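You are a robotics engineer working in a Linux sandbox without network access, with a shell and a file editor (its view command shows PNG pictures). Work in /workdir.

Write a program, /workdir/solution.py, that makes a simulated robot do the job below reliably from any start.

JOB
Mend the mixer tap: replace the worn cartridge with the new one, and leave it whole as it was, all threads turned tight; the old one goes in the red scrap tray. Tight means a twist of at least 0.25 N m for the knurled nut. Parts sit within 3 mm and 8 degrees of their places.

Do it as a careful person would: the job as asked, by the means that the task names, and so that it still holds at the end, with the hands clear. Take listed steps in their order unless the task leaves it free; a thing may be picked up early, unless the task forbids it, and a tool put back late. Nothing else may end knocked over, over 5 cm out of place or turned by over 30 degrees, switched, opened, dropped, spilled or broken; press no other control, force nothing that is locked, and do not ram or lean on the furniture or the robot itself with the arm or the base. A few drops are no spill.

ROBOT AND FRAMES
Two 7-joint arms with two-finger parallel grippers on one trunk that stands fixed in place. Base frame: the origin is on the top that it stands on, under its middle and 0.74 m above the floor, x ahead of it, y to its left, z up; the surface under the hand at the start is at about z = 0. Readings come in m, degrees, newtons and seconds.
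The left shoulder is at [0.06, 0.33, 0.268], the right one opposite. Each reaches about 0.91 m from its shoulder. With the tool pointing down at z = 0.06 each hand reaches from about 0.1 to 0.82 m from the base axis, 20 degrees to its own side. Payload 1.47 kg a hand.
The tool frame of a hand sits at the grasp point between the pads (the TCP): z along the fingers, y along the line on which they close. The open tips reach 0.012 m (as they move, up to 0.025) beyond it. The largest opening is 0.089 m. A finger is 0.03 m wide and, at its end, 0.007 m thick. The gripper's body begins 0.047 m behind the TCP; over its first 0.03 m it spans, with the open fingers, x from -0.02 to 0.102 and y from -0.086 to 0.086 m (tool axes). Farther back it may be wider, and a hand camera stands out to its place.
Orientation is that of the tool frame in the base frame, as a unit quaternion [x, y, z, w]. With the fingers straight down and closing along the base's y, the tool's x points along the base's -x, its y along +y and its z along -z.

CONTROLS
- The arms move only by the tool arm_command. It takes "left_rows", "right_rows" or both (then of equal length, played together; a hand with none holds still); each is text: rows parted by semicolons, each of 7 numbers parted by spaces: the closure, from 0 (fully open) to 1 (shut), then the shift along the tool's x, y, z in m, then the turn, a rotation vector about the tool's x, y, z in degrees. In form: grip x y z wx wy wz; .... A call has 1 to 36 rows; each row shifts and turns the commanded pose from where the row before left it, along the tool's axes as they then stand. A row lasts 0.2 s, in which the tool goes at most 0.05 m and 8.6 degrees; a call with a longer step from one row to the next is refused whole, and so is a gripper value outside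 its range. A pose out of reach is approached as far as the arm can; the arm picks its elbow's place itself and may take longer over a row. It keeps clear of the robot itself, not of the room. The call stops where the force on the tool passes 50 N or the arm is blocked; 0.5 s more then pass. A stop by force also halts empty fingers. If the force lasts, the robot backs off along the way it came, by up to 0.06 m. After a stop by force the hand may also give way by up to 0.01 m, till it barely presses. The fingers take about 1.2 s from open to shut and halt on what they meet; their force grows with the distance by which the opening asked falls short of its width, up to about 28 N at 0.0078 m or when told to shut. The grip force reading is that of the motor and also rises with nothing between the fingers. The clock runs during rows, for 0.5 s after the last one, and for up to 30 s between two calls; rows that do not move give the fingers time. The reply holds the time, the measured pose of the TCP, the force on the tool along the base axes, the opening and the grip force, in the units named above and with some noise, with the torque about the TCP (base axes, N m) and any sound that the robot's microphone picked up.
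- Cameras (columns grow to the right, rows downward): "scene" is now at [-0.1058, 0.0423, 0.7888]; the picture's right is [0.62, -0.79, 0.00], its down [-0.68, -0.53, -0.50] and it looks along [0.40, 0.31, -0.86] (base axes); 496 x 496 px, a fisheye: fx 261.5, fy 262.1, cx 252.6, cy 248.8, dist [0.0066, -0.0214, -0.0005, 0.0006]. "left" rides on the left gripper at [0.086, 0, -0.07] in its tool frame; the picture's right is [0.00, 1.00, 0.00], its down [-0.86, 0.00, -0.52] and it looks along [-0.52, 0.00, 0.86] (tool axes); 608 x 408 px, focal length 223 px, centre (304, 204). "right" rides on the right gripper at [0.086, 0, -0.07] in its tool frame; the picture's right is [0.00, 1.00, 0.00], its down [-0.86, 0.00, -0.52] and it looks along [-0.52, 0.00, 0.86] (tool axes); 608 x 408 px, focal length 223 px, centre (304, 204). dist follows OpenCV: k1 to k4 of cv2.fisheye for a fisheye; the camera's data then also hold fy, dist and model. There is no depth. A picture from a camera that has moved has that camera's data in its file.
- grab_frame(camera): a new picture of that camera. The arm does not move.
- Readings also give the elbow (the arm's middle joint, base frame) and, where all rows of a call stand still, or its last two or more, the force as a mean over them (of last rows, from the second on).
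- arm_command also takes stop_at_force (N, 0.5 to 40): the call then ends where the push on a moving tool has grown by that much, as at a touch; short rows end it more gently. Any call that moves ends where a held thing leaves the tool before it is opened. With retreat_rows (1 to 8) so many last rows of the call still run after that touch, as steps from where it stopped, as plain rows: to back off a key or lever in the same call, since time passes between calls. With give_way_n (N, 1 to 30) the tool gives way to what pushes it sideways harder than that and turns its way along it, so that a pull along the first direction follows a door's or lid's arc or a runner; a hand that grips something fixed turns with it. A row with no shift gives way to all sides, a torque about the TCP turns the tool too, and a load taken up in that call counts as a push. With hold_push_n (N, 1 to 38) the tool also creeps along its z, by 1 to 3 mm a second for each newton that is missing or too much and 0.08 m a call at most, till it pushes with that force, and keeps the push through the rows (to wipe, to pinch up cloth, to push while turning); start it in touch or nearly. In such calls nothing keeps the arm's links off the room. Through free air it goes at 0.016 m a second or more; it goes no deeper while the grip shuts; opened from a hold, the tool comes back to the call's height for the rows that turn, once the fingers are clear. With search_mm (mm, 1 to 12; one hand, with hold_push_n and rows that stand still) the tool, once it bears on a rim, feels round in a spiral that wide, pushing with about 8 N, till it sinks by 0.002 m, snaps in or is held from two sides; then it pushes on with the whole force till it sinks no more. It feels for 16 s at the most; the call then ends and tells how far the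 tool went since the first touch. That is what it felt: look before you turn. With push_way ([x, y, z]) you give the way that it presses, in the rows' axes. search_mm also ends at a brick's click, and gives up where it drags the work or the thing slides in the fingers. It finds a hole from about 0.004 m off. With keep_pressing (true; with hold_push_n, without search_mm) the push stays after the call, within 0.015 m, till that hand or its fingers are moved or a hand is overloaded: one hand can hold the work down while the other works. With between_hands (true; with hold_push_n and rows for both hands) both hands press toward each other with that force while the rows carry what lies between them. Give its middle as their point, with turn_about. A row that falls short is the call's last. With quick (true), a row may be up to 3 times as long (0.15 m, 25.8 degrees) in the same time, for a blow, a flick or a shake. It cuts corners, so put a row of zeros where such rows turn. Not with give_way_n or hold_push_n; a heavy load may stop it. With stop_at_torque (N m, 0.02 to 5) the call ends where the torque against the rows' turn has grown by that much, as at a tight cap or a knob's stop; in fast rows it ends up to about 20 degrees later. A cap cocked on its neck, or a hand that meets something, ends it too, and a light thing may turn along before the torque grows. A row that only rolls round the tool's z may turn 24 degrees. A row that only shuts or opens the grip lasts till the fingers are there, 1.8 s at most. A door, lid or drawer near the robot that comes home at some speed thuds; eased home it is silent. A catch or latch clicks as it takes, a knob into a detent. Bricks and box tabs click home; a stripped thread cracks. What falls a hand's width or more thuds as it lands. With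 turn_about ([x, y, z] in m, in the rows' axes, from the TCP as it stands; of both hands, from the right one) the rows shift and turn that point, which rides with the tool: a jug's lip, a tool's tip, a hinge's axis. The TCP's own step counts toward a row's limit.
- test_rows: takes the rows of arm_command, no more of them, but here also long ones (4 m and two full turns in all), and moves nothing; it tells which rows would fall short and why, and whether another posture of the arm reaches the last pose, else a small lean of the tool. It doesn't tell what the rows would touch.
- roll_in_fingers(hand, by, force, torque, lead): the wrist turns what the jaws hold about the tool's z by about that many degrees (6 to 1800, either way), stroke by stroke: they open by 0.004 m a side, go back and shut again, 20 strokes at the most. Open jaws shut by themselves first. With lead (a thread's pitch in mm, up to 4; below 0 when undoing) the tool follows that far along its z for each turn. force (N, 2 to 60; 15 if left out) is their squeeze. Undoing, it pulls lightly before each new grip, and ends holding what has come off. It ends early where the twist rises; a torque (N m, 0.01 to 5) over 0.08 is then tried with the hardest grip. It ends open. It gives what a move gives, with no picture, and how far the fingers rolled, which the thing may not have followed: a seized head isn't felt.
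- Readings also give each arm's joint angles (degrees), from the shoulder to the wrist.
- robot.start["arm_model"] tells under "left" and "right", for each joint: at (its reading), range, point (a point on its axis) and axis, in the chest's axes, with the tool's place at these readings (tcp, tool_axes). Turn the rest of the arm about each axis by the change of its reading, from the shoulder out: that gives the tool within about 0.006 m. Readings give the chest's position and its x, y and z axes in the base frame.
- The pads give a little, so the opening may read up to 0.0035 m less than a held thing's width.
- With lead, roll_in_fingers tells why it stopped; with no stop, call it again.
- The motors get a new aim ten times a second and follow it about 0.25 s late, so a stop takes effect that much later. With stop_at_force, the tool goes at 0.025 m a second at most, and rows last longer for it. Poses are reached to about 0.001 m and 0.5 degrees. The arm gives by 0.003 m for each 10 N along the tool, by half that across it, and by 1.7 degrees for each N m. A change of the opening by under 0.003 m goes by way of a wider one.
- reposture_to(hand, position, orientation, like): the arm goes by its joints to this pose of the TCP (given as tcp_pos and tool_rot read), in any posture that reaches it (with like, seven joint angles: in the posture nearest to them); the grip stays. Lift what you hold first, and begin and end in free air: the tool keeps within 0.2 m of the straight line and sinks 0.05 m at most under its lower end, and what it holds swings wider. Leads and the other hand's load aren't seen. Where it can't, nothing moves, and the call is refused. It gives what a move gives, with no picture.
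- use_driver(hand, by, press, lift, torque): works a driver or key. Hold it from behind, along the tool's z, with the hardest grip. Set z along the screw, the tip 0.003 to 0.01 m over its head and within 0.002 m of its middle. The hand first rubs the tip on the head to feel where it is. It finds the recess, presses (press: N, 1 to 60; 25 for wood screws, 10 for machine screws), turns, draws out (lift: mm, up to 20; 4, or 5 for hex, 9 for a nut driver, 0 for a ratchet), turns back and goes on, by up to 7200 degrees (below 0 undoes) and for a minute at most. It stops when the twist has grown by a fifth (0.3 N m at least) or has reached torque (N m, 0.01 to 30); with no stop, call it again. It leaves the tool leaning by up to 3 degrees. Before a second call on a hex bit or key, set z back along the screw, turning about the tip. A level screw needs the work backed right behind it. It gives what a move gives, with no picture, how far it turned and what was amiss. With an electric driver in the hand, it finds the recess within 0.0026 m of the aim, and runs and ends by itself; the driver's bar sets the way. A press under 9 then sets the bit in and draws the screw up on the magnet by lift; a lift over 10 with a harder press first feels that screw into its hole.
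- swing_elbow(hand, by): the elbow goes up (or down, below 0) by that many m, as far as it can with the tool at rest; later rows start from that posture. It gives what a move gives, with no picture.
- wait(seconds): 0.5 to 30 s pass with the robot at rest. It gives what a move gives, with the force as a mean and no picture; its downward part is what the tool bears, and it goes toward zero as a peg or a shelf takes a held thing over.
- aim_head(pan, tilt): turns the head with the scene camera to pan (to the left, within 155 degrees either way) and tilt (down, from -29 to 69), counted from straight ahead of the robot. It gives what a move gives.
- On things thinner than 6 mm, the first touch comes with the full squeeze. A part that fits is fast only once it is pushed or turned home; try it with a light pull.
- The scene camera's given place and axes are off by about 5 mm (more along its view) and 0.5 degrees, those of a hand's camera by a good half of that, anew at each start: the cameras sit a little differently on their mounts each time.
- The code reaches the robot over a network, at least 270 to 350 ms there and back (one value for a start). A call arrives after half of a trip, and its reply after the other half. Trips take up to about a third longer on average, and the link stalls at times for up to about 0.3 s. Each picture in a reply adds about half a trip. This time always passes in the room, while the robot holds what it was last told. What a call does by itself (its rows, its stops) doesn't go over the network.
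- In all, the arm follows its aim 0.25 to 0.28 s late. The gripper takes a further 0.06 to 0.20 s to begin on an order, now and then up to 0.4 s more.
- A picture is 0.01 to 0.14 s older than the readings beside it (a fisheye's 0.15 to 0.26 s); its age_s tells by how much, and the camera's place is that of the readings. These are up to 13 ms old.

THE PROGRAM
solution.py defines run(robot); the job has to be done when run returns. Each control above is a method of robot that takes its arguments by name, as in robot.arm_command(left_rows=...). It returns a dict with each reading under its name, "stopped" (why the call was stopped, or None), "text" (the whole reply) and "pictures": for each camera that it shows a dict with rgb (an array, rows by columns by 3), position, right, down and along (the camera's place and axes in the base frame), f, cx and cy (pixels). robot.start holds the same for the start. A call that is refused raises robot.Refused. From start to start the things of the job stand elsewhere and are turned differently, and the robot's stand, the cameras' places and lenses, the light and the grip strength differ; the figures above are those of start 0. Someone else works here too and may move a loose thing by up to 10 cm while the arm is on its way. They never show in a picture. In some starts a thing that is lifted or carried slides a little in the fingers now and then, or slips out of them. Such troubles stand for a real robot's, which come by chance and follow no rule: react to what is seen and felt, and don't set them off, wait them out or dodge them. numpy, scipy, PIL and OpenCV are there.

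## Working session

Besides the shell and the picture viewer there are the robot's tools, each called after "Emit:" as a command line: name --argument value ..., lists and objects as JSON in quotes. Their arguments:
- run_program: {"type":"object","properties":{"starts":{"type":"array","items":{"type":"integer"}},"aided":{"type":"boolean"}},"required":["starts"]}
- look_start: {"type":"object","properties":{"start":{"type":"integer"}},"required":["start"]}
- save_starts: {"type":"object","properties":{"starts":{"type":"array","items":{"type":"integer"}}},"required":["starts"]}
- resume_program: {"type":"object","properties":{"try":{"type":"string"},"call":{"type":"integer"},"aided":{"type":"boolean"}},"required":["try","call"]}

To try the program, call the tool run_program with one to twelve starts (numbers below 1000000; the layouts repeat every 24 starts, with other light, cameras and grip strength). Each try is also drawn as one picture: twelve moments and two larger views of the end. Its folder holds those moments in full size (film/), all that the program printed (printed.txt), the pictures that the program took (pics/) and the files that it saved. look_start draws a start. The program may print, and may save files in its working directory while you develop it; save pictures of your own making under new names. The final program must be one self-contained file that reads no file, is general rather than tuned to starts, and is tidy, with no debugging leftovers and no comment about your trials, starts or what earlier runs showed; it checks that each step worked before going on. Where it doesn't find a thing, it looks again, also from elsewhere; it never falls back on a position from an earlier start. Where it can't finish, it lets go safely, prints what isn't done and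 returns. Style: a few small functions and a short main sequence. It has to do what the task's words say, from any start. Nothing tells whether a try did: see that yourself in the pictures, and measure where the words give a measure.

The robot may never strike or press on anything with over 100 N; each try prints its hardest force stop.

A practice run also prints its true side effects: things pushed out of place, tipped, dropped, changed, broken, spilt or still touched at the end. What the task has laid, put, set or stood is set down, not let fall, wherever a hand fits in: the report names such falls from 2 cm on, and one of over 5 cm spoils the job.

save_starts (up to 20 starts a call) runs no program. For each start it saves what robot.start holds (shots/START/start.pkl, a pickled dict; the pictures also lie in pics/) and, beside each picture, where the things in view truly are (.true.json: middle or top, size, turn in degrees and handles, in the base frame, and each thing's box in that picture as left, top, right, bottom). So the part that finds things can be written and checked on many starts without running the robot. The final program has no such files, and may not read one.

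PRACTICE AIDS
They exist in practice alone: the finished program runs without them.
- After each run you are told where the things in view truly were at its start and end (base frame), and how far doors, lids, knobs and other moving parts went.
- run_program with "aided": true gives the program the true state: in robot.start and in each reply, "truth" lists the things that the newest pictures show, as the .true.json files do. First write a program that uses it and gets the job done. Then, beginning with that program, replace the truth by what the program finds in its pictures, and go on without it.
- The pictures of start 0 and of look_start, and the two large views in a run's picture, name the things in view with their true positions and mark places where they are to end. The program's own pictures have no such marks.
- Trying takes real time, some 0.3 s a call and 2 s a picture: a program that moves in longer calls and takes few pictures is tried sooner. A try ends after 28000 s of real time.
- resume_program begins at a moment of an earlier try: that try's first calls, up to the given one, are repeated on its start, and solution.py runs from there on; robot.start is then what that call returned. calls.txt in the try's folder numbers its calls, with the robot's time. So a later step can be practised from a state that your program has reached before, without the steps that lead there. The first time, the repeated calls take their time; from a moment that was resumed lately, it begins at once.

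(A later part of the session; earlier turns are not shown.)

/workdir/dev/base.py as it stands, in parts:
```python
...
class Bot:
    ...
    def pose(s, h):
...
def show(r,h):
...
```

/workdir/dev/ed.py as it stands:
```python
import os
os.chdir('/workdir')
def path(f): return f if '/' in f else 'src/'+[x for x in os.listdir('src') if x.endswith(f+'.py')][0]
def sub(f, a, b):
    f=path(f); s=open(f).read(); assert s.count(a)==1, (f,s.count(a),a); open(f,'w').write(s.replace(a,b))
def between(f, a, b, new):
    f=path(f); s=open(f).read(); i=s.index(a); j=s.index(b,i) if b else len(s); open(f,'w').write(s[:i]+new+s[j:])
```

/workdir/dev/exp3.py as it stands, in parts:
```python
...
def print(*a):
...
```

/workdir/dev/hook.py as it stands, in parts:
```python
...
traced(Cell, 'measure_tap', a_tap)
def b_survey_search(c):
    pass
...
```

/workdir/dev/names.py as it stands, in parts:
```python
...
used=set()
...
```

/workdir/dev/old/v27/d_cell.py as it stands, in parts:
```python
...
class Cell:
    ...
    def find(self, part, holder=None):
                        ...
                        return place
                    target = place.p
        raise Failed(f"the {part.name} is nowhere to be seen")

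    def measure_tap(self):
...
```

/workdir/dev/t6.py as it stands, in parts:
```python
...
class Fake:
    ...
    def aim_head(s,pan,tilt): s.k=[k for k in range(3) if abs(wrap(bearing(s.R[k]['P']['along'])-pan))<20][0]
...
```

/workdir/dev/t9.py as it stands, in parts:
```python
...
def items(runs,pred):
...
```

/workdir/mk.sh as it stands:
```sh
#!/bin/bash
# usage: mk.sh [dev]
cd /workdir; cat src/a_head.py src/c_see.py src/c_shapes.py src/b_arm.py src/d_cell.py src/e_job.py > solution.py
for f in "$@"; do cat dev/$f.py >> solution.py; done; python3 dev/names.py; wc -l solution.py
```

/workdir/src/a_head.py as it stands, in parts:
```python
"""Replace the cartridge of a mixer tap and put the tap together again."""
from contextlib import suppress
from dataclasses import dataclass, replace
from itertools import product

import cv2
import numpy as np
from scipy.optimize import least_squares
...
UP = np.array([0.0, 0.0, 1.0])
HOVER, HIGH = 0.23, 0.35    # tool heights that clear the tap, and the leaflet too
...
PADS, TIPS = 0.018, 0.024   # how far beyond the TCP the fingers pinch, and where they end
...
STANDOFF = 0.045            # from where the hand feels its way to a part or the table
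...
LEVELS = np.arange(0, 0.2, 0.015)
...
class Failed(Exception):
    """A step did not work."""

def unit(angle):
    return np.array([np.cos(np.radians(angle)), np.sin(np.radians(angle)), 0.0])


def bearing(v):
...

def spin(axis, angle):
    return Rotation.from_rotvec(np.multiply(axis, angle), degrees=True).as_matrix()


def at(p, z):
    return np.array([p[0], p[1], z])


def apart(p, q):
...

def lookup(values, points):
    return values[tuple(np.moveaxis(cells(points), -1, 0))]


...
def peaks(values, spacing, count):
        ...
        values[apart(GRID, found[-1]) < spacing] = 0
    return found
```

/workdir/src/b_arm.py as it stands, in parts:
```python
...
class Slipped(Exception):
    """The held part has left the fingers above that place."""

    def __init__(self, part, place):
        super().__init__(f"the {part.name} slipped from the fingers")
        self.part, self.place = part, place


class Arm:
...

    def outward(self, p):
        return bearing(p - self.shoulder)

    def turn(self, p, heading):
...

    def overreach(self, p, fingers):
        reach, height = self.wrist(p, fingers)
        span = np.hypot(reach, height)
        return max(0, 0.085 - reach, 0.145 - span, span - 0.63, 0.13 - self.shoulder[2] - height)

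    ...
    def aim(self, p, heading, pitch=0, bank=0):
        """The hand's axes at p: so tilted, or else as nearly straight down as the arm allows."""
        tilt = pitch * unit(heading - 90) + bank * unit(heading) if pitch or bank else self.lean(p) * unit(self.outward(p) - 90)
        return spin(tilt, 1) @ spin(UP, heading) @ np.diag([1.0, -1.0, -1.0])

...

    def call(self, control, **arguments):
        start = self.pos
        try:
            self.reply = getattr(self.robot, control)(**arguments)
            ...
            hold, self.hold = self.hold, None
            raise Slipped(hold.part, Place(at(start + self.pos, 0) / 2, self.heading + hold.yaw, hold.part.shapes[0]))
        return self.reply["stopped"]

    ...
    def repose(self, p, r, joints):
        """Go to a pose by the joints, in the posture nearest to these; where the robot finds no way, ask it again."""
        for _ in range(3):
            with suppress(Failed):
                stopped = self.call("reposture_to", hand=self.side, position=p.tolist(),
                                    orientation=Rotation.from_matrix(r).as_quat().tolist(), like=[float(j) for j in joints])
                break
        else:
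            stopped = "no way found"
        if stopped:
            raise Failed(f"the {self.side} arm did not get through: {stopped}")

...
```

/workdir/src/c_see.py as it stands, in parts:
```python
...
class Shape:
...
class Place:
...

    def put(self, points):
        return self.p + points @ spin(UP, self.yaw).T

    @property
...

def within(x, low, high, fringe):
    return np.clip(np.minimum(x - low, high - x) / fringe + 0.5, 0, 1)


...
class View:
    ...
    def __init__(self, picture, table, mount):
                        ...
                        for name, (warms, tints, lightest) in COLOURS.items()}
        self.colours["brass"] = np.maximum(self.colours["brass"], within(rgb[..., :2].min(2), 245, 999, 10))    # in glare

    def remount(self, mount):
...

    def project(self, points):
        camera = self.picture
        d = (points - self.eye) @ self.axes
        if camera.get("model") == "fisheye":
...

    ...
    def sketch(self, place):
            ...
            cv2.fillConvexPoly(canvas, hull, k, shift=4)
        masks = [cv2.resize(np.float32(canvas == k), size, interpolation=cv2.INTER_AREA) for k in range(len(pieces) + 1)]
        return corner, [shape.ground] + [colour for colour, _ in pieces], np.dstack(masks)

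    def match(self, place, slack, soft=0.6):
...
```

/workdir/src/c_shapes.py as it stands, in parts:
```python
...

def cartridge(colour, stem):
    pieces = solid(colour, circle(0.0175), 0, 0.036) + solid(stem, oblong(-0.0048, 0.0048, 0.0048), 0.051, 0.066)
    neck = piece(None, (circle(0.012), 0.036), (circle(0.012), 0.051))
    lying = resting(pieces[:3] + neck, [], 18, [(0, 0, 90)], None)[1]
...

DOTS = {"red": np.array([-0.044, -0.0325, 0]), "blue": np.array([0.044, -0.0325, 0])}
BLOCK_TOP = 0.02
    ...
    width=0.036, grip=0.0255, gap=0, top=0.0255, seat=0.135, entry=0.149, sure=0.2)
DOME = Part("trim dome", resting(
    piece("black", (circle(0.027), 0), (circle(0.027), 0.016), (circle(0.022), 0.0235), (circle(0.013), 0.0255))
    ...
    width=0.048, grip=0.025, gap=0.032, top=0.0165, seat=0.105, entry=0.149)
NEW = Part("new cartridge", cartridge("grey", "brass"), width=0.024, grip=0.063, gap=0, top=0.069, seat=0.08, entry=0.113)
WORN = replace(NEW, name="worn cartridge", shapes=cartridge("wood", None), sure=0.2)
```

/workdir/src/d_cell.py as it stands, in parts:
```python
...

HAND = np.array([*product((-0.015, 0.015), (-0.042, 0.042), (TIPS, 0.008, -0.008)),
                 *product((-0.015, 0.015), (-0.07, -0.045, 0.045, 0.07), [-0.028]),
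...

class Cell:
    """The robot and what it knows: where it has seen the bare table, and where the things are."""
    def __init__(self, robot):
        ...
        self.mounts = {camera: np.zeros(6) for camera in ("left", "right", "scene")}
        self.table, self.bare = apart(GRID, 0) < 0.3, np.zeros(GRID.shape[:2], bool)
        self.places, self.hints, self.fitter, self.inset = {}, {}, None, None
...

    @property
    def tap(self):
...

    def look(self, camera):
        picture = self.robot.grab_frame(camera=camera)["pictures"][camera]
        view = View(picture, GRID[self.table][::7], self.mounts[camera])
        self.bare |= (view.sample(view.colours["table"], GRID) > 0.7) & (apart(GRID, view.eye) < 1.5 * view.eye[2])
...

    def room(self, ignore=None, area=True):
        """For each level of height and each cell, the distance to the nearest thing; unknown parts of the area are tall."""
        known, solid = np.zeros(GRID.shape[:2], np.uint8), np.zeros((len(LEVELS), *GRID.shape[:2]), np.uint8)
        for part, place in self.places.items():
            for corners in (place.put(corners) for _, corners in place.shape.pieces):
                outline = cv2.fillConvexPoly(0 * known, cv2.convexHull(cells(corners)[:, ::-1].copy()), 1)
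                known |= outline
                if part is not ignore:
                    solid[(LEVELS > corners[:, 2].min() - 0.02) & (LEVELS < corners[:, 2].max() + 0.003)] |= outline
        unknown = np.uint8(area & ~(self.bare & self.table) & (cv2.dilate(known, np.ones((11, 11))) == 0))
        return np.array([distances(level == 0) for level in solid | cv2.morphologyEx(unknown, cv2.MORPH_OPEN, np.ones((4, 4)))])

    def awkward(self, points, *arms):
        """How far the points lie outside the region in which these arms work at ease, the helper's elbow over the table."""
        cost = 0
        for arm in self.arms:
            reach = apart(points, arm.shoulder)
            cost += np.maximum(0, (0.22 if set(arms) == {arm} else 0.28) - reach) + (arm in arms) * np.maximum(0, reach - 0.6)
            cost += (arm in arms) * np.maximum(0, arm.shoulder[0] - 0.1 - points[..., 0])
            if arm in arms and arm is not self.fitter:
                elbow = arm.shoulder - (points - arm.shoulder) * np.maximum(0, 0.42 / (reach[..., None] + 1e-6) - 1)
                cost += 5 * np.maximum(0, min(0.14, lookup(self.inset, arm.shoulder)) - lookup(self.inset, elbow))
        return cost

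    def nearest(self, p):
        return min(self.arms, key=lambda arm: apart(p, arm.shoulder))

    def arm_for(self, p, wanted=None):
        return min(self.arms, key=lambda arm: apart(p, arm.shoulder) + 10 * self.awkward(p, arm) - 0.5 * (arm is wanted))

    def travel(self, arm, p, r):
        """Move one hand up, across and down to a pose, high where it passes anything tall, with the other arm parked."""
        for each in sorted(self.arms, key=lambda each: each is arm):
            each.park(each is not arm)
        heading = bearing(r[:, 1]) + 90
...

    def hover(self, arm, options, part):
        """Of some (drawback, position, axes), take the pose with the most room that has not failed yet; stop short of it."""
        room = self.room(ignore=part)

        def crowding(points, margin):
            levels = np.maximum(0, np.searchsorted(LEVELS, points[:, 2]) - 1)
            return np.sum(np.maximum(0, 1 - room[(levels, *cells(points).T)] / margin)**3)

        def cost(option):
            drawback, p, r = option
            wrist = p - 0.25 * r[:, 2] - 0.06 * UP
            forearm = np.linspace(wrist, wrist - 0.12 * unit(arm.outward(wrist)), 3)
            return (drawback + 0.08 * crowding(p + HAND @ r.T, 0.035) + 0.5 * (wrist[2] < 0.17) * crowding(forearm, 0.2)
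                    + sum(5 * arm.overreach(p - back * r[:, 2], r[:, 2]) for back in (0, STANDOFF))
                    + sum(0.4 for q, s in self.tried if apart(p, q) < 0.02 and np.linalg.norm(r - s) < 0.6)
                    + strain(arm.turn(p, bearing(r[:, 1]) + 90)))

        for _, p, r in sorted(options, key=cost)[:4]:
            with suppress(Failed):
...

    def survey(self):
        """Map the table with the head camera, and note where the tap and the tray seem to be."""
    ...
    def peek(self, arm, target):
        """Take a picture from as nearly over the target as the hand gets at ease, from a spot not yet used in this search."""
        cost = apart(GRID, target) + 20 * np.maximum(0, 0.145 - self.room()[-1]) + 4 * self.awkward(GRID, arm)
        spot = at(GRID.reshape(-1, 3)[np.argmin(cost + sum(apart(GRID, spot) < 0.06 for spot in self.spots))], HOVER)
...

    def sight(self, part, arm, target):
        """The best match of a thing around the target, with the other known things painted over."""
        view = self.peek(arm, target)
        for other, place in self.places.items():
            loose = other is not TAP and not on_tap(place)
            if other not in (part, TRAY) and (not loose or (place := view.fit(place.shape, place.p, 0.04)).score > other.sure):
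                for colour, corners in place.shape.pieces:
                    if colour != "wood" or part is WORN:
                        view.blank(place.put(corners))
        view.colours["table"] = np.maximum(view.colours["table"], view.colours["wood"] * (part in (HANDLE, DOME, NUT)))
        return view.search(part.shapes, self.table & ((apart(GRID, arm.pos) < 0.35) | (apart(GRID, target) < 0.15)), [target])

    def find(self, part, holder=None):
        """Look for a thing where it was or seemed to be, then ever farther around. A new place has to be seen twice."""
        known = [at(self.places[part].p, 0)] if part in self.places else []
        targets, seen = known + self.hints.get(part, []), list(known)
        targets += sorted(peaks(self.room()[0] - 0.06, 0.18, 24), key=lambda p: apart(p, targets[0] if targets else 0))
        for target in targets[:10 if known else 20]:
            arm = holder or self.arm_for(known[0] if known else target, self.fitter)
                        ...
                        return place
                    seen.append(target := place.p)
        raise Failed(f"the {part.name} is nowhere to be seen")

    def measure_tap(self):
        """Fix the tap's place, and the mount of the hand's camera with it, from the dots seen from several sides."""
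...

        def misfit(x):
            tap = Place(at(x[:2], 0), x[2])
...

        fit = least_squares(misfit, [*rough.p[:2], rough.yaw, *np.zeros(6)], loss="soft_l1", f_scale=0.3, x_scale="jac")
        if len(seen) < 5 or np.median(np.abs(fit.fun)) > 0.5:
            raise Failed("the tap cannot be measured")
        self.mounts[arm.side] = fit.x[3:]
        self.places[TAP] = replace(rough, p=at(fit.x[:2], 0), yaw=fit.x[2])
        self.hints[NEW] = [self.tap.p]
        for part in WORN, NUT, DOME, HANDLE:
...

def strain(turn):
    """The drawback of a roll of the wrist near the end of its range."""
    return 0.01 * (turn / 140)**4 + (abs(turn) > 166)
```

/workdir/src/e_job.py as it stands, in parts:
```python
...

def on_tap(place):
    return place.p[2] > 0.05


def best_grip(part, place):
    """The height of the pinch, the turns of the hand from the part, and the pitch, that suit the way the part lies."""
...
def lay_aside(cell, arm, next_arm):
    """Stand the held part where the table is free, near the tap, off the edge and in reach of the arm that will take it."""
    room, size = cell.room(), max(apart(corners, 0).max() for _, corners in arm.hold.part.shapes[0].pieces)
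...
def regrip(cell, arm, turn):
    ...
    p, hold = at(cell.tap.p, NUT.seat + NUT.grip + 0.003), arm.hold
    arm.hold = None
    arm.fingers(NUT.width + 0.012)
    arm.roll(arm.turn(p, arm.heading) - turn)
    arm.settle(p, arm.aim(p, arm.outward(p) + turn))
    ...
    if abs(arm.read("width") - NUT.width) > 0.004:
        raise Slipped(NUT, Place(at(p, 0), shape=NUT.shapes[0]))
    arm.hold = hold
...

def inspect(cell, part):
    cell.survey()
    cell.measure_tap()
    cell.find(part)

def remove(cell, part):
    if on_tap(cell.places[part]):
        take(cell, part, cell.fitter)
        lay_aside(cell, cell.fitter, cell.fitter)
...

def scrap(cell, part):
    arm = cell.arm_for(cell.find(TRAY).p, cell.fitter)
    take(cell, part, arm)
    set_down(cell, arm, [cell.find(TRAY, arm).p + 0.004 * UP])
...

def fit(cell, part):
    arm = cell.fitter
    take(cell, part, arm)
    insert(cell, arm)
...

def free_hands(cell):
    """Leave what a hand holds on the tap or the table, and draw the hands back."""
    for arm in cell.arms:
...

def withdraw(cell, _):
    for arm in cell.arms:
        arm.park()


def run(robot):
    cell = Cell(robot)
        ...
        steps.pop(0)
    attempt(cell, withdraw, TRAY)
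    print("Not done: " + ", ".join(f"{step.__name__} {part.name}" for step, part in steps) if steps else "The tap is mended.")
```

```bash
cd /workdir; cat > /tmp/e6.py <<'EOF'
exec(open('/workdir/dev/ed.py').read())
# ---- head
sub('head', '''"""Replace the cartridge of a mixer tap and put the tap together again."""
''', '''"""Replace the cartridge of a mixer tap and put the tap together again.

The things are found by drawing their shapes into the pictures and matching edges and colours. The arm nearest to the
tap (the fitter) takes it apart and fits it; the other one helps where the fitter cannot reach. Lengths are in metres
and angles in degrees; p is a position, and r holds the axes of a hand as columns, both in the base frame.
"""
''')
sub('head', '''def unit(angle):
''', '''def unit(angle):
    """The level direction with that bearing."""
''')
sub('head', '''def spin(axis, angle):
''', '''def spin(axis, angle):
    """The matrix of a turn about the axis."""
''')
sub('head', '''def at(p, z):
''', '''def at(p, z):
    """The point over p at that height."""
''')
sub('head', '''def lookup(values, points):
''', '''def lookup(values, points):
    """What a map holds under the points."""
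''')
sub('head', '''    return found
''', '''    return found

''')
# ---- see
sub('see', '''        self.colours["brass"] = np.maximum(self.colours["brass"], within(rgb[..., :2].min(2), 245, 999, 10))    # in glare
''', '''        glare = within(rgb[..., :2].min(2), 245, 999, 10)
        self.colours["brass"] = np.maximum(self.colours["brass"], glare)
''')
sub('see', '''        masks = [cv2.resize(np.float32(canvas == k), size, interpolation=cv2.INTER_AREA) for k in range(len(pieces) + 1)]
        return corner, [shape.ground] + [colour for colour, _ in pieces], np.dstack(masks)
''', '''        colours = [shape.ground] + [colour for colour, _ in pieces]
        masks = [cv2.resize(np.float32(canvas == k), size, interpolation=cv2.INTER_AREA) for k in range(len(colours))]
        return corner, colours, np.dstack(masks)
''')
sub('see', '''def within(x, low, high, fringe):
''', '''def within(x, low, high, fringe):
    """One inside the range and zero outside, with a soft fringe."""
''')
sub('see', '''    def project(self, points):
''', '''    def project(self, points):
        """The columns and rows at which the points show."""
''')
sub('see', '''    def put(self, points):
''', '''    def put(self, points):
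        """Take points from the thing's own frame to the base frame."""
''')
# ---- shapes
sub('shapes', '''def cartridge(colour, stem):
''', '''def cartridge(colour, stem):
    """The shapes of a cartridge upright and lying."""
''')
between('shapes', 'DOTS = {', 'DOME = Part(', '''DOTS = {"red": np.array([-0.044, -0.0325, 0]), "blue": np.array([0.044, -0.0325, 0])}     # on the tap's block
BLOCK_TOP = 0.02
SPOUT = [(circle(0.011)[:, ::-1] + (x, 0, 0), z) for x, z in ((0.025, 0.057), (0.16, 0.094), (0.185, 0.088))]
LEVER = [(oblong(0.016, 0.017, 0.0065), 0.0185)] + [(oblong(0.08, 0.081, 0.007), z) for z in (0.028, 0.032)]

TAP = Part("tap", (Shape(
    solid("wood", oblong(-0.06, 0.06, 0.05), 0, BLOCK_TOP) + piece(None, (circle(0.026), 0.02), (circle(0.026), 0.106))
    + piece(None, (oblong(-0.086, -0.06, 0.014), 0.004)) + piece(None, (oblong(0.06, 0.086, 0.014), 0.004))
    + piece(None, *SPOUT)
    + sum((piece(colour, (circle(0.008, p), BLOCK_TOP + 2e-4)) for colour, p in DOTS.items()), []), 24),))
TRAY = Part("scrap tray", (Shape(solid("red", oblong(-0.065, 0.065, 0.05), 0, 0.03), 24),))
HANDLE = Part("handle", resting(
    piece("grey", (circle(0.018), 0), (circle(0.018), 0.018), (circle(0.015), 0.022))
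    + piece("grey", (circle(0.015), 0.0221)) + piece("grey", *LEVER),
    piece("grey", (circle(0.018), 0)) + piece(None, (oblong(-0.006, 0.006, 0.006), 0)),
    36, [(-8, 90, 0), (8, -90, 0), (0, 0, 186)]),
    width=0.036, grip=0.0255, gap=0, top=0.0255, seat=0.135, entry=0.149, sure=0.2)
''')
sub('shapes', '''NEW = Part("new cartridge", cartridge("grey", "brass"), width''', '''NEW = Part("new cartridge", cartridge("grey", "brass"),
           width''')
# ---- arm
sub('arm', '''        tilt = pitch * unit(heading - 90) + bank * unit(heading) if pitch or bank else self.lean(p) * unit(self.outward(p) - 90)
''', '''        if pitch or bank:
            tilt = pitch * unit(heading - 90) + bank * unit(heading)
        else:
            tilt = self.lean(p) * unit(self.outward(p) - 90)
''')
sub('arm', '''        for _ in range(3):
            with suppress(Failed):
                stopped = self.call("reposture_to", hand=self.side, position=p.tolist(),
                                    orientation=Rotation.from_matrix(r).as_quat().tolist(), like=[float(j) for j in joints])
                break
        else:
            stopped = "no way found"
''', '''        pose = {"position": p.tolist(), "orientation": Rotation.from_matrix(r).as_quat().tolist()}
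        for _ in range(3):
            with suppress(Failed):
                stopped = self.call("reposture_to", hand=self.side, like=[float(j) for j in joints], **pose)
                break
        else:
            stopped = "no way found"
''')
sub('arm', '''    def overreach(self, p, fingers):
''', '''    def overreach(self, p, fingers):
        """How far that pose would take the wrist out of its range."""
''')
sub('arm', '''    def call(self, control, **arguments):
''', '''    def call(self, control, **arguments):
        """Use a control and check that the held part is still there; tell why the call stopped, if it did."""
''')
sub('arm', '''            raise Slipped(hold.part, Place(at(start + self.pos, 0) / 2, self.heading + hold.yaw, hold.part.shapes[0]))
''', '''            raise Slipped(hold.part, (start + self.pos) / 2, self.heading + hold.yaw)
''')
sub('arm', '''    """The held part has left the fingers above that place."""

    def __init__(self, part, place):
        super().__init__(f"the {part.name} slipped from the fingers")
        self.part, self.place = part, place
''', '''    """The held part has left the fingers at about p."""

    def __init__(self, part, p, yaw=0.0):
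        super().__init__(f"the {part.name} slipped from the fingers")
        self.part, self.place = part, Place(at(p, 0), yaw, part.shapes[0])
''')
sub('job', 'raise Slipped(NUT, Place(at(p, 0), shape=NUT.shapes[0]))', 'raise Slipped(NUT, p)')
sub('arm', '''    def outward(self, p):
''', '''    def outward(self, p):
        """The bearing of p from the shoulder."""
''')
# ---- cell
between('cell', 'HAND = np.array', 'class Cell', '''# Points of a hand in its tool frame: all over it, and round what one open finger hides from the camera.
HAND = np.array([*product((-0.015, 0.015), (-0.042, 0.042), (TIPS, 0.008, -0.008)),
                 *product((-0.015, 0.015), (-0.07, -0.045, 0.045, 0.07), [-0.028]),
                 *product(np.linspace(-0.02, 0.1, 7), np.linspace(-0.08, 0.08, 9), [-0.047]), (0.115, 0, -0.07),
                 *product((-0.05, 0, 0.05), (-0.05, 0, 0.05), (-0.1, -0.15, -0.2, -0.25))])
FINGER = np.array([*product((-0.016, 0.016), (0.044, 0.052), [0.014]),
                   *product((-0.02, 0.02), (0.035, 0.086), [-0.047])])


def on_tap(place):
    return place.p[2] > 0.05


def strain(turn):
    """The drawback of a roll of the wrist near the end of its range."""
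    return 0.01 * (turn / 140)**4 + (abs(turn) > 166)


def crowding(room, points, margin):
    """How badly the points come nearer to the things than the margin."""
    levels = np.maximum(0, np.searchsorted(LEVELS, points[:, 2]) - 1)
    return np.sum(np.maximum(0, 1 - room[(levels, *cells(points).T)] / margin)**3)


''')
between('cell', '\n\ndef strain(turn):\n    """The drawback of a roll of the wrist near the end of its range."""\n    return 0.01 * (turn / 140)**4 + (abs(turn) > 166)\n\n\ndef crowding', '', '') if 0 else None
s=open(path('cell')).read(); i=s.rindex('\n\ndef strain'); open(path('cell'),'w').write(s[:i])
sub('job', '''def on_tap(place):
    return place.p[2] > 0.05


''', '')
between('cell', '        self.table, self.bare =', '    @property', '''        self.table = apart(GRID, 0) < 0.3           # maps: the table's top,
        self.bare = np.zeros(GRID.shape[:2], bool)  # where it was seen free,
        self.inset = None                           # and the distance from its edge
        self.places, self.hints, self.fitter = {}, {}, None
        self.tried, self.spots = [], []             # the poses and viewpoints that have not led to success

''')
sub('cell', '''    def look(self, camera):
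''', '''    def look(self, camera):
        """Take a picture, and note where it shows the bare table."""
''')
between('cell', '    def room(', '    def nearest', '''    def room(self, ignore=None, area=True):
        """For each level and cell, the distance to the nearest thing. What is unknown in the area counts as tall."""
        known, filled = np.zeros(GRID.shape[:2], np.uint8), np.zeros((len(LEVELS), *GRID.shape[:2]), np.uint8)
        for part, place in self.places.items():
            for corners in (place.put(corners) for _, corners in place.shape.pieces):
                outline = cv2.fillConvexPoly(0 * known, cv2.convexHull(cells(corners)[:, ::-1].copy()), 1)
                known |= outline
                if part is not ignore:
                    filled[(LEVELS > corners[:, 2].min() - 0.02) & (LEVELS < corners[:, 2].max() + 0.003)] |= outline
        unknown = np.uint8(area & ~(self.bare & self.table) & (cv2.dilate(known, np.ones((11, 11))) == 0))
        filled |= cv2.morphologyEx(unknown, cv2.MORPH_OPEN, np.ones((4, 4)))
        return np.array([distances(level == 0) for level in filled])

    def awkward(self, points, *arms):
        """How far the points lie outside the region where these arms work at ease, a helper's elbow over the table."""
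        cost = 0
        for arm in self.arms:
            reach = apart(points, arm.shoulder)
            cost += np.maximum(0, (0.22 if set(arms) == {arm} else 0.28) - reach)
            if arm in arms:
                cost += np.maximum(0, reach - 0.6) + np.maximum(0, arm.shoulder[0] - 0.1 - points[..., 0])
            if arm in arms and arm is not self.fitter:
                elbow = arm.shoulder - (points - arm.shoulder) * np.maximum(0, 0.42 / (reach[..., None] + 1e-6) - 1)
                cost += 5 * np.maximum(0, min(0.14, lookup(self.inset, arm.shoulder)) - lookup(self.inset, elbow))
        return cost

''')
between('cell', '    def arm_for(', '        for each in sorted', '''    def arm_for(self, p, wanted=None):
        """The arm that works best at p; the wanted one, if it works well enough."""
        return min(self.arms, key=lambda a: apart(p, a.shoulder) + 10 * self.awkward(p, a) - 0.5 * (a is wanted))

    def travel(self, arm, p, r):
        """Park the other arm; move this hand up, across (high where it passes anything tall) and down to a pose."""
''')
between('cell', '    def hover(', '        for _, p, r in sorted(options', '''    def hover(self, arm, options, part):
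        """Of some (drawback, p, r), choose the pose with the most room that has not failed yet; stop short of it."""
        room = self.room(ignore=part)

        def cost(option):
            drawback, p, r = option
            wrist = p - 0.25 * r[:, 2] - 0.06 * UP
            forearm = np.linspace(wrist, wrist - 0.12 * unit(arm.outward(wrist)), 3)
            return (drawback + strain(arm.turn(p, bearing(r[:, 1]) + 90))
                    + 0.08 * crowding(room, p + HAND @ r.T, 0.035)
                    + 0.5 * (wrist[2] < 0.17) * crowding(room, forearm, 0.2)
                    + sum(5 * arm.overreach(p - back * r[:, 2], r[:, 2]) for back in (0, STANDOFF))
                    + sum(0.4 for q, s in self.tried if apart(p, q) < 0.02 and np.linalg.norm(r - s) < 0.6))

''')
between('cell', '    def survey(', '        cost = apart(GRID, target) + 20', '''    def map_table(self, views):
        """Take the rectangle round the largest bare patch for the table, less the robot's own feet."""
        self.bare &= np.any([view.sample(view.off_hue - 0.12, GRID) < 0 for view in views], 0)
        sure = cv2.morphologyEx(np.uint8(self.bare), cv2.MORPH_OPEN, np.ones((9, 9)))
        outlines, _ = cv2.findContours(sure, cv2.RETR_EXTERNAL, cv2.CHAIN_APPROX_NONE)
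        if not outlines:
            raise Failed("the table is not to be seen")
        corners = cv2.boxPoints(cv2.minAreaRect(max(outlines, key=cv2.contourArea)))
        self.table = cv2.fillConvexPoly(0 * sure, np.int32(corners), 1) > 0
        self.inset = distances(self.table) - distances(~self.table)
        for foot in np.zeros(3), *(arm.shoulder for arm in self.arms):
            self.table &= apart(GRID, foot) > 0.06

    def survey(self):
        """Look round with the head camera, and note where the tap and the tray are, or may be hidden."""
        for arm in self.arms:
            arm.park()
        views = []
        for pan in 0, -60, 60:
            self.robot.aim_head(pan=pan, tilt=69)
            views.append(self.look("scene"))
        self.map_table(views)
        hidden = peaks(distances(self.table & ~self.bare) - 0.03, 0.25, 6)
        hidden.sort(key=lambda p: self.awkward(p, self.arm_for(p)))
        for part in TAP, TRAY:
            found = sorted((view.search(part.shapes, self.table) for view in views), key=lambda place: -place.score)
            self.hints[part] = [place.p for place in found if place.score] + hidden
            if found[0].score > SURE:
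                self.places[part] = found[0]
        if self.hints[TAP]:
            self.fitter = self.nearest(self.hints[TAP][0])

    def peek(self, arm, target):
        """Take a picture from as nearly over the target as the hand gets at ease, from a spot not yet used."""
''')
between('cell', '    def sight(', '    def find(', '''    def sight(self, part, arm, target):
        """The best match of a thing around the target, with the other things that are seen there painted over."""
        view = self.peek(arm, target)
        for other in [other for other in self.places if other not in (part, TRAY)]:
            place = self.places[other]
            if other is not TAP and not on_tap(place):
                place = view.fit(place.shape, place.p, 0.04)
                if place.score <= other.sure:
                    continue
            for colour, corners in place.shape.pieces:
                if colour != "wood" or part is WORN:
                    view.blank(place.put(corners))
        if part in (HANDLE, DOME, NUT):
            view.colours["table"] = np.maximum(view.colours["table"], view.colours["wood"])
        near = (apart(GRID, arm.pos) < 0.35) | (apart(GRID, target) < 0.15)
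        return view.search(part.shapes, self.table & near, [target])

''')
sub('cell', '''                    seen.append(target := place.p)
''', '''                    target = place.p
                    seen.append(target)
''')
between('cell', '    def measure_tap(', '        def misfit', '''    def sight_dots(self, arm, rough):
        """Look at the tap's dots from several sides; give each sighting's view, point on the tap, and pixel."""
        seen = []
        for y in -0.06, -0.03, -0.1:
            for turn, z in (120, HOVER), (40, HIGH), (-40, HOVER), (-120, HIGH):
                p = rough.put(np.array([0, y, z]))
                self.travel(arm, p, arm.aim(p, arm.outward(p) + turn))
                view = self.look(arm.side)
                block = view.refine(view.match(rough, 15))
                for colour, centre in DOTS.items():
                    shape = Shape(piece(colour, (circle(0.008), BLOCK_TOP)), 1, "wood")
                    dot = view.fit(shape, block.put(centre), 0.008)
                    if dot.score > 2 * SURE:
                        seen.append((view, centre + BLOCK_TOP * UP, view.project(dot.p + BLOCK_TOP * UP)))
            if len(seen) >= 7:
                break
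        return seen

    def measure_tap(self):
        """Fix the tap's place, and the mount of the fitter's camera with it."""
        rough = self.find(TAP)
        self.fitter = self.nearest(rough.p)
        seen = self.sight_dots(self.fitter, rough)

''')
sub('cell', '''        fit = least_squares(misfit, [*rough.p[:2], rough.yaw, *np.zeros(6)], loss="soft_l1", f_scale=0.3, x_scale="jac")
        if len(seen) < 5 or np.median(np.abs(fit.fun)) > 0.5:
            raise Failed("the tap cannot be measured")
        self.mounts[arm.side] = fit.x[3:]
        self.places[TAP] = replace(rough, p=at(fit.x[:2], 0), yaw=fit.x[2])
''', '''        guess = [*rough.p[:2], rough.yaw, *np.zeros(6)]
        result = least_squares(misfit, guess, loss="soft_l1", f_scale=0.3, x_scale="jac")
        if len(seen) < 5 or np.median(np.abs(result.fun)) > 0.5:
            raise Failed("the tap cannot be measured")
        self.mounts[self.fitter.side] = result.x[3:]
        self.places[TAP] = replace(rough, p=at(result.x[:2], 0), yaw=result.x[2])
''')
# ---- job
sub('job', '''    """Stand the held part where the table is free, near the tap, off the edge and in reach of the arm that will take it."""''',
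 '''    """Stand the held part on free table near the tap, off the edge and in reach of the arm that will take it."""''')
sub('job', '''def inspect(cell, part):
''', '''def inspect(cell, part):
    """Find the tap, and make sure that the spare part is there before anything is taken off."""
''')
sub('job', '''def remove(cell, part):
''', '''def remove(cell, part):
    """Take the part off the tap, lay it aside and see that it is there."""
''')
sub('job', '''def scrap(cell, part):
''', '''def scrap(cell, part):
    """Set the part down in the tray and see that it is there."""
''')
sub('job', '''def fit(cell, part):
''', '''def fit(cell, part):
    """Put the part on the tap and feel that it sits on its seat."""
''')
sub('job', '''def withdraw(cell, _):
    for arm in cell.arms:
        arm.park()


''', '')
sub('job', '''def free_hands(cell):
''', '''def leave(cell, _):
    """Take both arms well clear."""
    for arm in cell.arms:
        arm.park()


def free_hands(cell):
''')
between('job', '    attempt(cell, withdraw', '', '''    attempt(cell, leave, TAP)
    undone = ", ".join(f"{step.__name__} {part.name}" for step, part in steps)
    print(f"Not done: {undone}." if steps else "The tap is mended.")
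''')
EOF
python3 /tmp/e6.py && ./mk.sh; awk 'length>120 {print FILENAME":"FNR": "$0}' src/*.py; cat src/d_cell.py | sed -n 1,60p
```

```text
unused: ['run']
1102 solution.py


# ---------------------------------------------------------------- finding things, and room among them

# Points of a hand in its tool frame: all over it, and round what one open finger hides from the camera.
HAND = np.array([*product((-0.015, 0.015), (-0.042, 0.042), (TIPS, 0.008, -0.008)),
                 *product((-0.015, 0.015), (-0.07, -0.045, 0.045, 0.07), [-0.028]),
                 *product(np.linspace(-0.02, 0.1, 7), np.linspace(-0.08, 0.08, 9), [-0.047]), (0.115, 0, -0.07),
                 *product((-0.05, 0, 0.05), (-0.05, 0, 0.05), (-0.1, -0.15, -0.2, -0.25))])
FINGER = np.array([*product((-0.016, 0.016), (0.044, 0.052), [0.014]),
                   *product((-0.02, 0.02), (0.035, 0.086), [-0.047])])


def on_tap(place):
    return place.p[2] > 0.05


def strain(turn):
    """The drawback of a roll of the wrist near the end of its range."""
    return 0.01 * (turn / 140)**4 + (abs(turn) > 166)


def crowding(room, points, margin):
    """How badly the points come nearer to the things than the margin."""
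    levels = np.maximum(0, np.searchsorted(LEVELS, points[:, 2]) - 1)
    return np.sum(np.maximum(0, 1 - room[(levels, *cells(points).T)] / margin)**3)


class Cell:
    """The robot and what it knows: where it has seen the bare table, and where the things are."""

    def __init__(self, robot):
        self.robot, self.arms = robot, [Arm(robot, side) for side in ("left", "right")]
        self.mounts = {camera: np.zeros(6) for camera in ("left", "right", "scene")}
        self.table = apart(GRID, 0) < 0.3           # maps: the table's top,
        self.bare = np.zeros(GRID.shape[:2], bool)  # where it was seen free,
        self.inset = None                           # and the distance from its edge
        self.places, self.hints, self.fitter = {}, {}, None
        self.tried, self.spots = [], []             # the poses and viewpoints that have not led to success

    @property
    def tap(self):
        return self.places[TAP]

    def look(self, camera):
        """Take a picture, and note where it shows the bare table."""
        picture = self.robot.grab_frame(camera=camera)["pictures"][camera]
        view = View(picture, GRID[self.table][::7], self.mounts[camera])
        self.bare |= (view.sample(view.colours["table"], GRID) > 0.7) & (apart(GRID, view.eye) < 1.5 * view.eye[2])
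        return view

    def room(self, ignore=None, area=True):
        """For each level and cell, the distance to the nearest thing. What is unknown in the area counts as tall."""
        known, filled = np.zeros(GRID.shape[:2], np.uint8), np.zeros((len(LEVELS), *GRID.shape[:2]), np.uint8)
        for part, place in self.places.items():
            for corners in (place.put(corners) for _, corners in place.shape.pieces):
                outline = cv2.fillConvexPoly(0 * known, cv2.convexHull(cells(corners)[:, ::-1].copy()), 1)
                known |= outline
                if part is not ignore:
                    filled[(LEVELS > corners[:, 2].min() - 0.02) & (LEVELS < corners[:, 2].max() + 0.003)] |= outline
```

```bash
cd /workdir; cat > /tmp/e7.py <<'EOF'
exec(open('/workdir/dev/ed.py').read())
sub('job', '''    arm.hold = None
    arm.fingers(NUT.width + 0.012)
''', '''    arm.hold, cell.places[NUT] = None, Place(at(p, NUT.seat), shape=NUT.shapes[0])
    arm.fingers(NUT.width + 0.012)
''')
EOF
python3 /tmp/e7.py; sed -i 's/^def b_survey_search(c):$/def b_unused(c):/' dev/hook.py; ./mk.sh hook
```

```text
unused: ['b_unused']
1216 solution.py
```

Emit:
run_program --starts '[73,75,78,79,80,81,84,85,87,88,90,95]' --aided true

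```text
start 73: the program ran to its end; ended at 787 s after 356 calls; force stops 0; side effects: none; picture: runs/034_start73/film.png
truly, at the start (base frame, m): new cartridge middle [0.654, 0.209, 0.035], turned -145.0 degrees; tap handle middle [0.548, 0.065, 0.15], turned -180.0 degrees; trim dome middle [0.58, 0.065, 0.117], turned 180.0 degrees; scrap top [0.02, 0.195, 0.004], turned 176.0 degrees; leaflet middle [0.606, -0.14, 0.133], turned -160.0 degrees
truly, at the end (base frame, m): tap handle middle [0.547, 0.066, 0.15], turned 178.0 degrees; trim dome middle [0.58, 0.065, 0.117], turned 133.0 degrees; worn cartridge middle [0.02, 0.204, 0.039], turned 152.0 degrees; scrap top [0.02, 0.195, 0.004], turned 176.0 degrees
['tap err [-0.  -0.2] 0.2', '786:The tap is mended.'] cpu 68 t 786

start 75: the program ran to its end; ended at 763 s after 337 calls; force stops 0; side effects: none; picture: runs/034_start75/film.png
truly, at the start (base frame, m): new cartridge middle [0.615, 0.196, 0.035], turned 40.0 degrees; tap handle middle [0.548, 0.065, 0.15], turned 180.0 degrees; trim dome middle [0.58, 0.065, 0.117], turned 180.0 degrees; scrap top [0.02, 0.195, 0.004], turned 176.0 degrees; leaflet middle [0.693, -0.179, 0.133], turned -162.0 degrees
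truly, at the end (base frame, m): tap handle middle [0.547, 0.064, 0.15], turned -179.0 degrees; trim dome middle [0.58, 0.065, 0.117], turned -171.0 degrees; worn cartridge middle [0.024, 0.204, 0.039], turned -152.0 degrees; scrap top [0.02, 0.195, 0.004], turned 176.0 degrees
['tap err [-0.8 -1.4] -0.1', '762:The tap is mended.'] cpu 58 t 762

start 78: the program ran to its end; ended at 871 s after 376 calls; force stops 0; side effects: none; picture: runs/034_start78/film.png
truly, at the start (base frame, m): new cartridge middle [0.335, -0.205, 0.035], turned -132.0 degrees; tap handle middle [0.165, -0.148, 0.15], turned 90.0 degrees; trim dome middle [0.165, -0.18, 0.117], turned 90.0 degrees; scrap top [0.295, 0.38, 0.004], turned 86.0 degrees
truly, at the end (base frame, m): tap handle middle [0.164, -0.147, 0.15], turned 91.0 degrees; trim dome middle [0.165, -0.18, 0.117], turned 31.0 degrees; worn cartridge middle [0.294, 0.38, 0.039], turned -34.0 degrees; scrap top [0.295, 0.38, 0.004], turned 86.0 degrees
['tap err [-0.6  0.1] 0.1', '871:The tap is mended.'] cpu 68 t 871

start 79: the program ran to its end; ended at 1435 s after 618 calls; force stops 0; side effects: none; picture: runs/034_start79/film.png
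truly, at the start (base frame, m): new cartridge middle [0.703, 0.023, 0.035], turned -96.0 degrees; tap handle middle [0.548, 0.065, 0.15], turned 180.0 degrees; trim dome middle [0.58, 0.065, 0.117], turned 180.0 degrees; scrap top [0.02, 0.195, 0.004], turned 176.0 degrees; leaflet middle [0.564, -0.177, 0.133], turned 163.0 degrees
truly, at the end (base frame, m): tap handle middle [0.548, 0.065, 0.15], turned 179.0 degrees; trim dome middle [0.58, 0.065, 0.117], turned -15.0 degrees; worn cartridge middle [0.025, 0.206, 0.039], turned -169.0 degrees; scrap top [0.02, 0.195, 0.004], turned 176.0 degrees
['tap err [ 1.  -0.7] -0.0', '232:remove trim dome: the trim dome slipped from the fingers', '623:fit knurled nut: the knurled nut slipped from the fingers', '1175:fit handle: the handle slipped from the fingers', '1434:The tap is mended.'] cpu 130 t 1434

start 80: the program ran to its end; ended at 720 s after 314 calls; force stops 0; side effects: none; picture: runs/034_start80/film.png
truly, at the start (base frame, m): new cartridge middle [0.17, 0.006, 0.035], turned -15.0 degrees; tap handle middle [0.274, -0.224, 0.15], turned -45.0 degrees; trim dome middle [0.251, -0.202, 0.117], turned -45.0 degrees; scrap top [0.555, -0.69, 0.004], turned -49.0 degrees; leaflet middle [0.425, 0.023, 0.133], turned -40.0 degrees; red scrap tray middle [0.555, -0.69, 0.015], turned -49.0 degrees
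truly, at the end (base frame, m): tap handle middle [0.274, -0.224, 0.15], turned -45.0 degrees; trim dome middle [0.251, -0.202, 0.117], turned -1.0 degrees; worn cartridge middle [0.555, -0.689, 0.039], turned 69.0 degrees; scrap top [0.555, -0.69, 0.004], turned -49.0 degrees
['tap err [0.9 1.1] -0.0', '719:The tap is mended.'] cpu 63 t 719

start 81: the program ran to its end; ended at 739 s after 342 calls; force stops 0; side effects: none; picture: runs/034_start81/film.png
truly, at the start (base frame, m): new cartridge middle [0.545, 0.216, 0.035], turned 96.0 degrees; tap handle middle [0.548, 0.065, 0.15], turned 180.0 degrees; trim dome middle [0.58, 0.065, 0.117], turned 180.0 degrees; scrap top [0.02, 0.195, 0.004], turned 176.0 degrees
truly, at the end (base frame, m): tap handle middle [0.548, 0.064, 0.15], turned -179.0 degrees; trim dome middle [0.58, 0.065, 0.117], turned 130.0 degrees; worn cartridge middle [0.023, 0.204, 0.039], turned -152.0 degrees; scrap top [0.02, 0.195, 0.004], turned 176.0 degrees
['tap err [-0.8 -0.4] -0.1', '738:The tap is mended.'] cpu 64 t 738

start 84: the program ran to its end; ended at 813 s after 351 calls; force stops 0; side effects: none; picture: runs/034_start84/film.png
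truly, at the start (base frame, m): new cartridge middle [0.072, -0.09, 0.035], turned 177.0 degrees; tap handle middle [0.235, -0.152, 0.15], turned -90.0 degrees; trim dome middle [0.235, -0.12, 0.117], turned -90.0 degrees; leaflet middle [0.544, -0.181, 0.133], turned -70.0 degrees
truly, at the end (base frame, m): tap handle middle [0.234, -0.152, 0.15], turned -91.0 degrees; trim dome middle [0.235, -0.12, 0.117], turned -118.0 degrees; worn cartridge middle [0.104, -0.679, 0.039], turned -128.0 degrees; scrap top [0.105, -0.68, 0.004], turned -94.0 degrees
['tap err [0.4 0.5] -0.0', '351:fit new cartridge: the new cartridge is not where it was', '487:fit knurled nut: the knurled nut slipped from the fingers', '812:The tap is mended.'] cpu 63 t 812

start 85: the program ran to its end; ended at 852 s after 368 calls; force stops 0; side effects: none; picture: runs/034_start85/film.png
truly, at the start (base frame, m): new cartridge middle [0.703, 0.096, 0.035], turned -36.0 degrees; tap handle middle [0.548, 0.065, 0.15], turned 180.0 degrees; trim dome middle [0.58, 0.065, 0.117], turned 180.0 degrees; scrap top [0.02, 0.195, 0.004], turned 176.0 degrees; leaflet middle [0.551, -0.21, 0.133], turned -161.0 degrees
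truly, at the end (base frame, m): tap handle middle [0.547, 0.064, 0.15], turned -178.0 degrees; trim dome middle [0.58, 0.065, 0.117], turned -173.0 degrees; worn cartridge middle [0.026, 0.207, 0.039], turned -154.0 degrees; scrap top [0.02, 0.195, 0.004], turned 176.0 degrees
['tap err [-0.2  0.1] -0.3', '310:scrap worn cartridge: the worn cartridge slipped from the fingers', '434:fit new cartridge: the new cartridge slipped from the fingers', '851:The tap is mended.'] cpu 75 t 851

start 87: the program ran to its end; ended at 880 s after 367 calls; force stops 0; side effects: mt dome on the floor; picture: runs/034_start87/film.png
truly, at the start (base frame, m): new cartridge middle [0.565, -0.078, 0.035], turned 175.0 degrees; tap handle middle [0.548, 0.065, 0.15], turned 180.0 degrees; trim dome middle [0.58, 0.065, 0.117], turned 180.0 degrees; scrap top [0.02, 0.195, 0.004], turned 176.0 degrees; leaflet middle [0.569, -0.319, 0.133], turned -175.0 degrees
truly, at the end (base frame, m): new cartridge middle [0.58, 0.065, 0.114], turned 180.0 degrees; tap handle middle [0.404, -0.035, 0.017], turned 117.0 degrees; knurled nut middle [0.58, 0.065, 0.113], turned 175.0 degrees; trim dome middle [0.512, 1.399, -0.713], turned 83.0 degrees; worn cartridge middle [0.024, 0.205, 0.039], turned -168.0 degrees; scrap top [0.02, 0.195, 0.004], turned 176.0 degrees
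['tap err [ 0.5 -0.5] -0.3', '671:fit trim dome: the trim dome is not where it was', '712:fit trim dome: the trim dome slipped from the fingers', '789:fit trim dome: the trim dome is nowhere to be seen', '879:fit trim dome: the trim dome is nowhere to be seen', 'ABORT'] cpu 147 t 879

start 88: the program ran to its end; ended at 1218 s after 514 calls; force stops 0; side effects: none; picture: runs/034_start88/film.png
truly, at the start (base frame, m): new cartridge middle [0.255, -0.325, 0.035], turned -174.0 degrees; tap handle middle [0.165, -0.148, 0.15], turned 90.0 degrees; trim dome middle [0.165, -0.18, 0.117], turned 90.0 degrees; scrap top [0.295, 0.38, 0.004], turned 86.0 degrees
truly, at the end (base frame, m): tap handle middle [0.165, -0.148, 0.15], turned 91.0 degrees; trim dome middle [0.165, -0.18, 0.117], turned 90.0 degrees; worn cartridge middle [0.297, 0.379, 0.039], turned 44.0 degrees; scrap top [0.295, 0.38, 0.004], turned 86.0 degrees
['tap err [-0.6 -0.5] -0.2', '325 REFUSED', '415:scrap worn cartridge: the worn cartridge is not where it was', '514:scrap worn cartridge: the worn cartridge is not where it was', '578:scrap worn cartridge: the worn cartridge is not where it was', '649:scrap worn cartridge: the worn cartridge is not where it was', '1218:The tap is mended.'] cpu 119 t 1218

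start 90: the program ran to its end; ended at 956 s after 431 calls; force stops 0; side effects: none; picture: runs/034_start90/film.png
truly, at the start (base frame, m): new cartridge middle [0.762, 0.039, 0.035], turned -79.0 degrees; tap handle middle [0.548, 0.065, 0.15], turned 180.0 degrees; trim dome middle [0.58, 0.065, 0.117], turned 180.0 degrees; scrap top [0.02, 0.195, 0.004], turned 176.0 degrees; leaflet middle [0.6, -0.237, 0.133], turned 165.0 degrees
truly, at the end (base frame, m): tap handle middle [0.548, 0.064, 0.15], turned -179.0 degrees; trim dome middle [0.58, 0.065, 0.117], turned -171.0 degrees; worn cartridge middle [0.024, 0.203, 0.039], turned -150.0 degrees; scrap top [0.02, 0.195, 0.004], turned 176.0 degrees
['tap err [ 0.3 -1.5] 0.0', '781:fit handle: the handle is not where it was', '955:The tap is mended.'] cpu 96 t 955

start 95: the program ran to its end; ended at 773 s after 336 calls; force stops 0; side effects: none; picture: runs/034_start95/film.png
truly, at the start (base frame, m): new cartridge middle [0.148, -0.227, 0.035], turned 86.0 degrees; tap handle middle [0.235, -0.152, 0.15], turned -90.0 degrees; trim dome middle [0.235, -0.12, 0.117], turned -90.0 degrees; scrap top [0.105, -0.68, 0.004], turned -94.0 degrees; leaflet middle [0.57, -0.179, 0.133], turned -80.0 degrees
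truly, at the end (base frame, m): tap handle middle [0.235, -0.152, 0.15], turned -91.0 degrees; trim dome middle [0.235, -0.12, 0.117], turned -117.0 degrees; worn cartridge middle [0.106, -0.68, 0.039], turned -129.0 degrees; scrap top [0.105, -0.68, 0.004], turned -94.0 degrees
['tap err [0.7 0.2] 0.2', '772:The tap is mended.'] cpu 55 t 772
```

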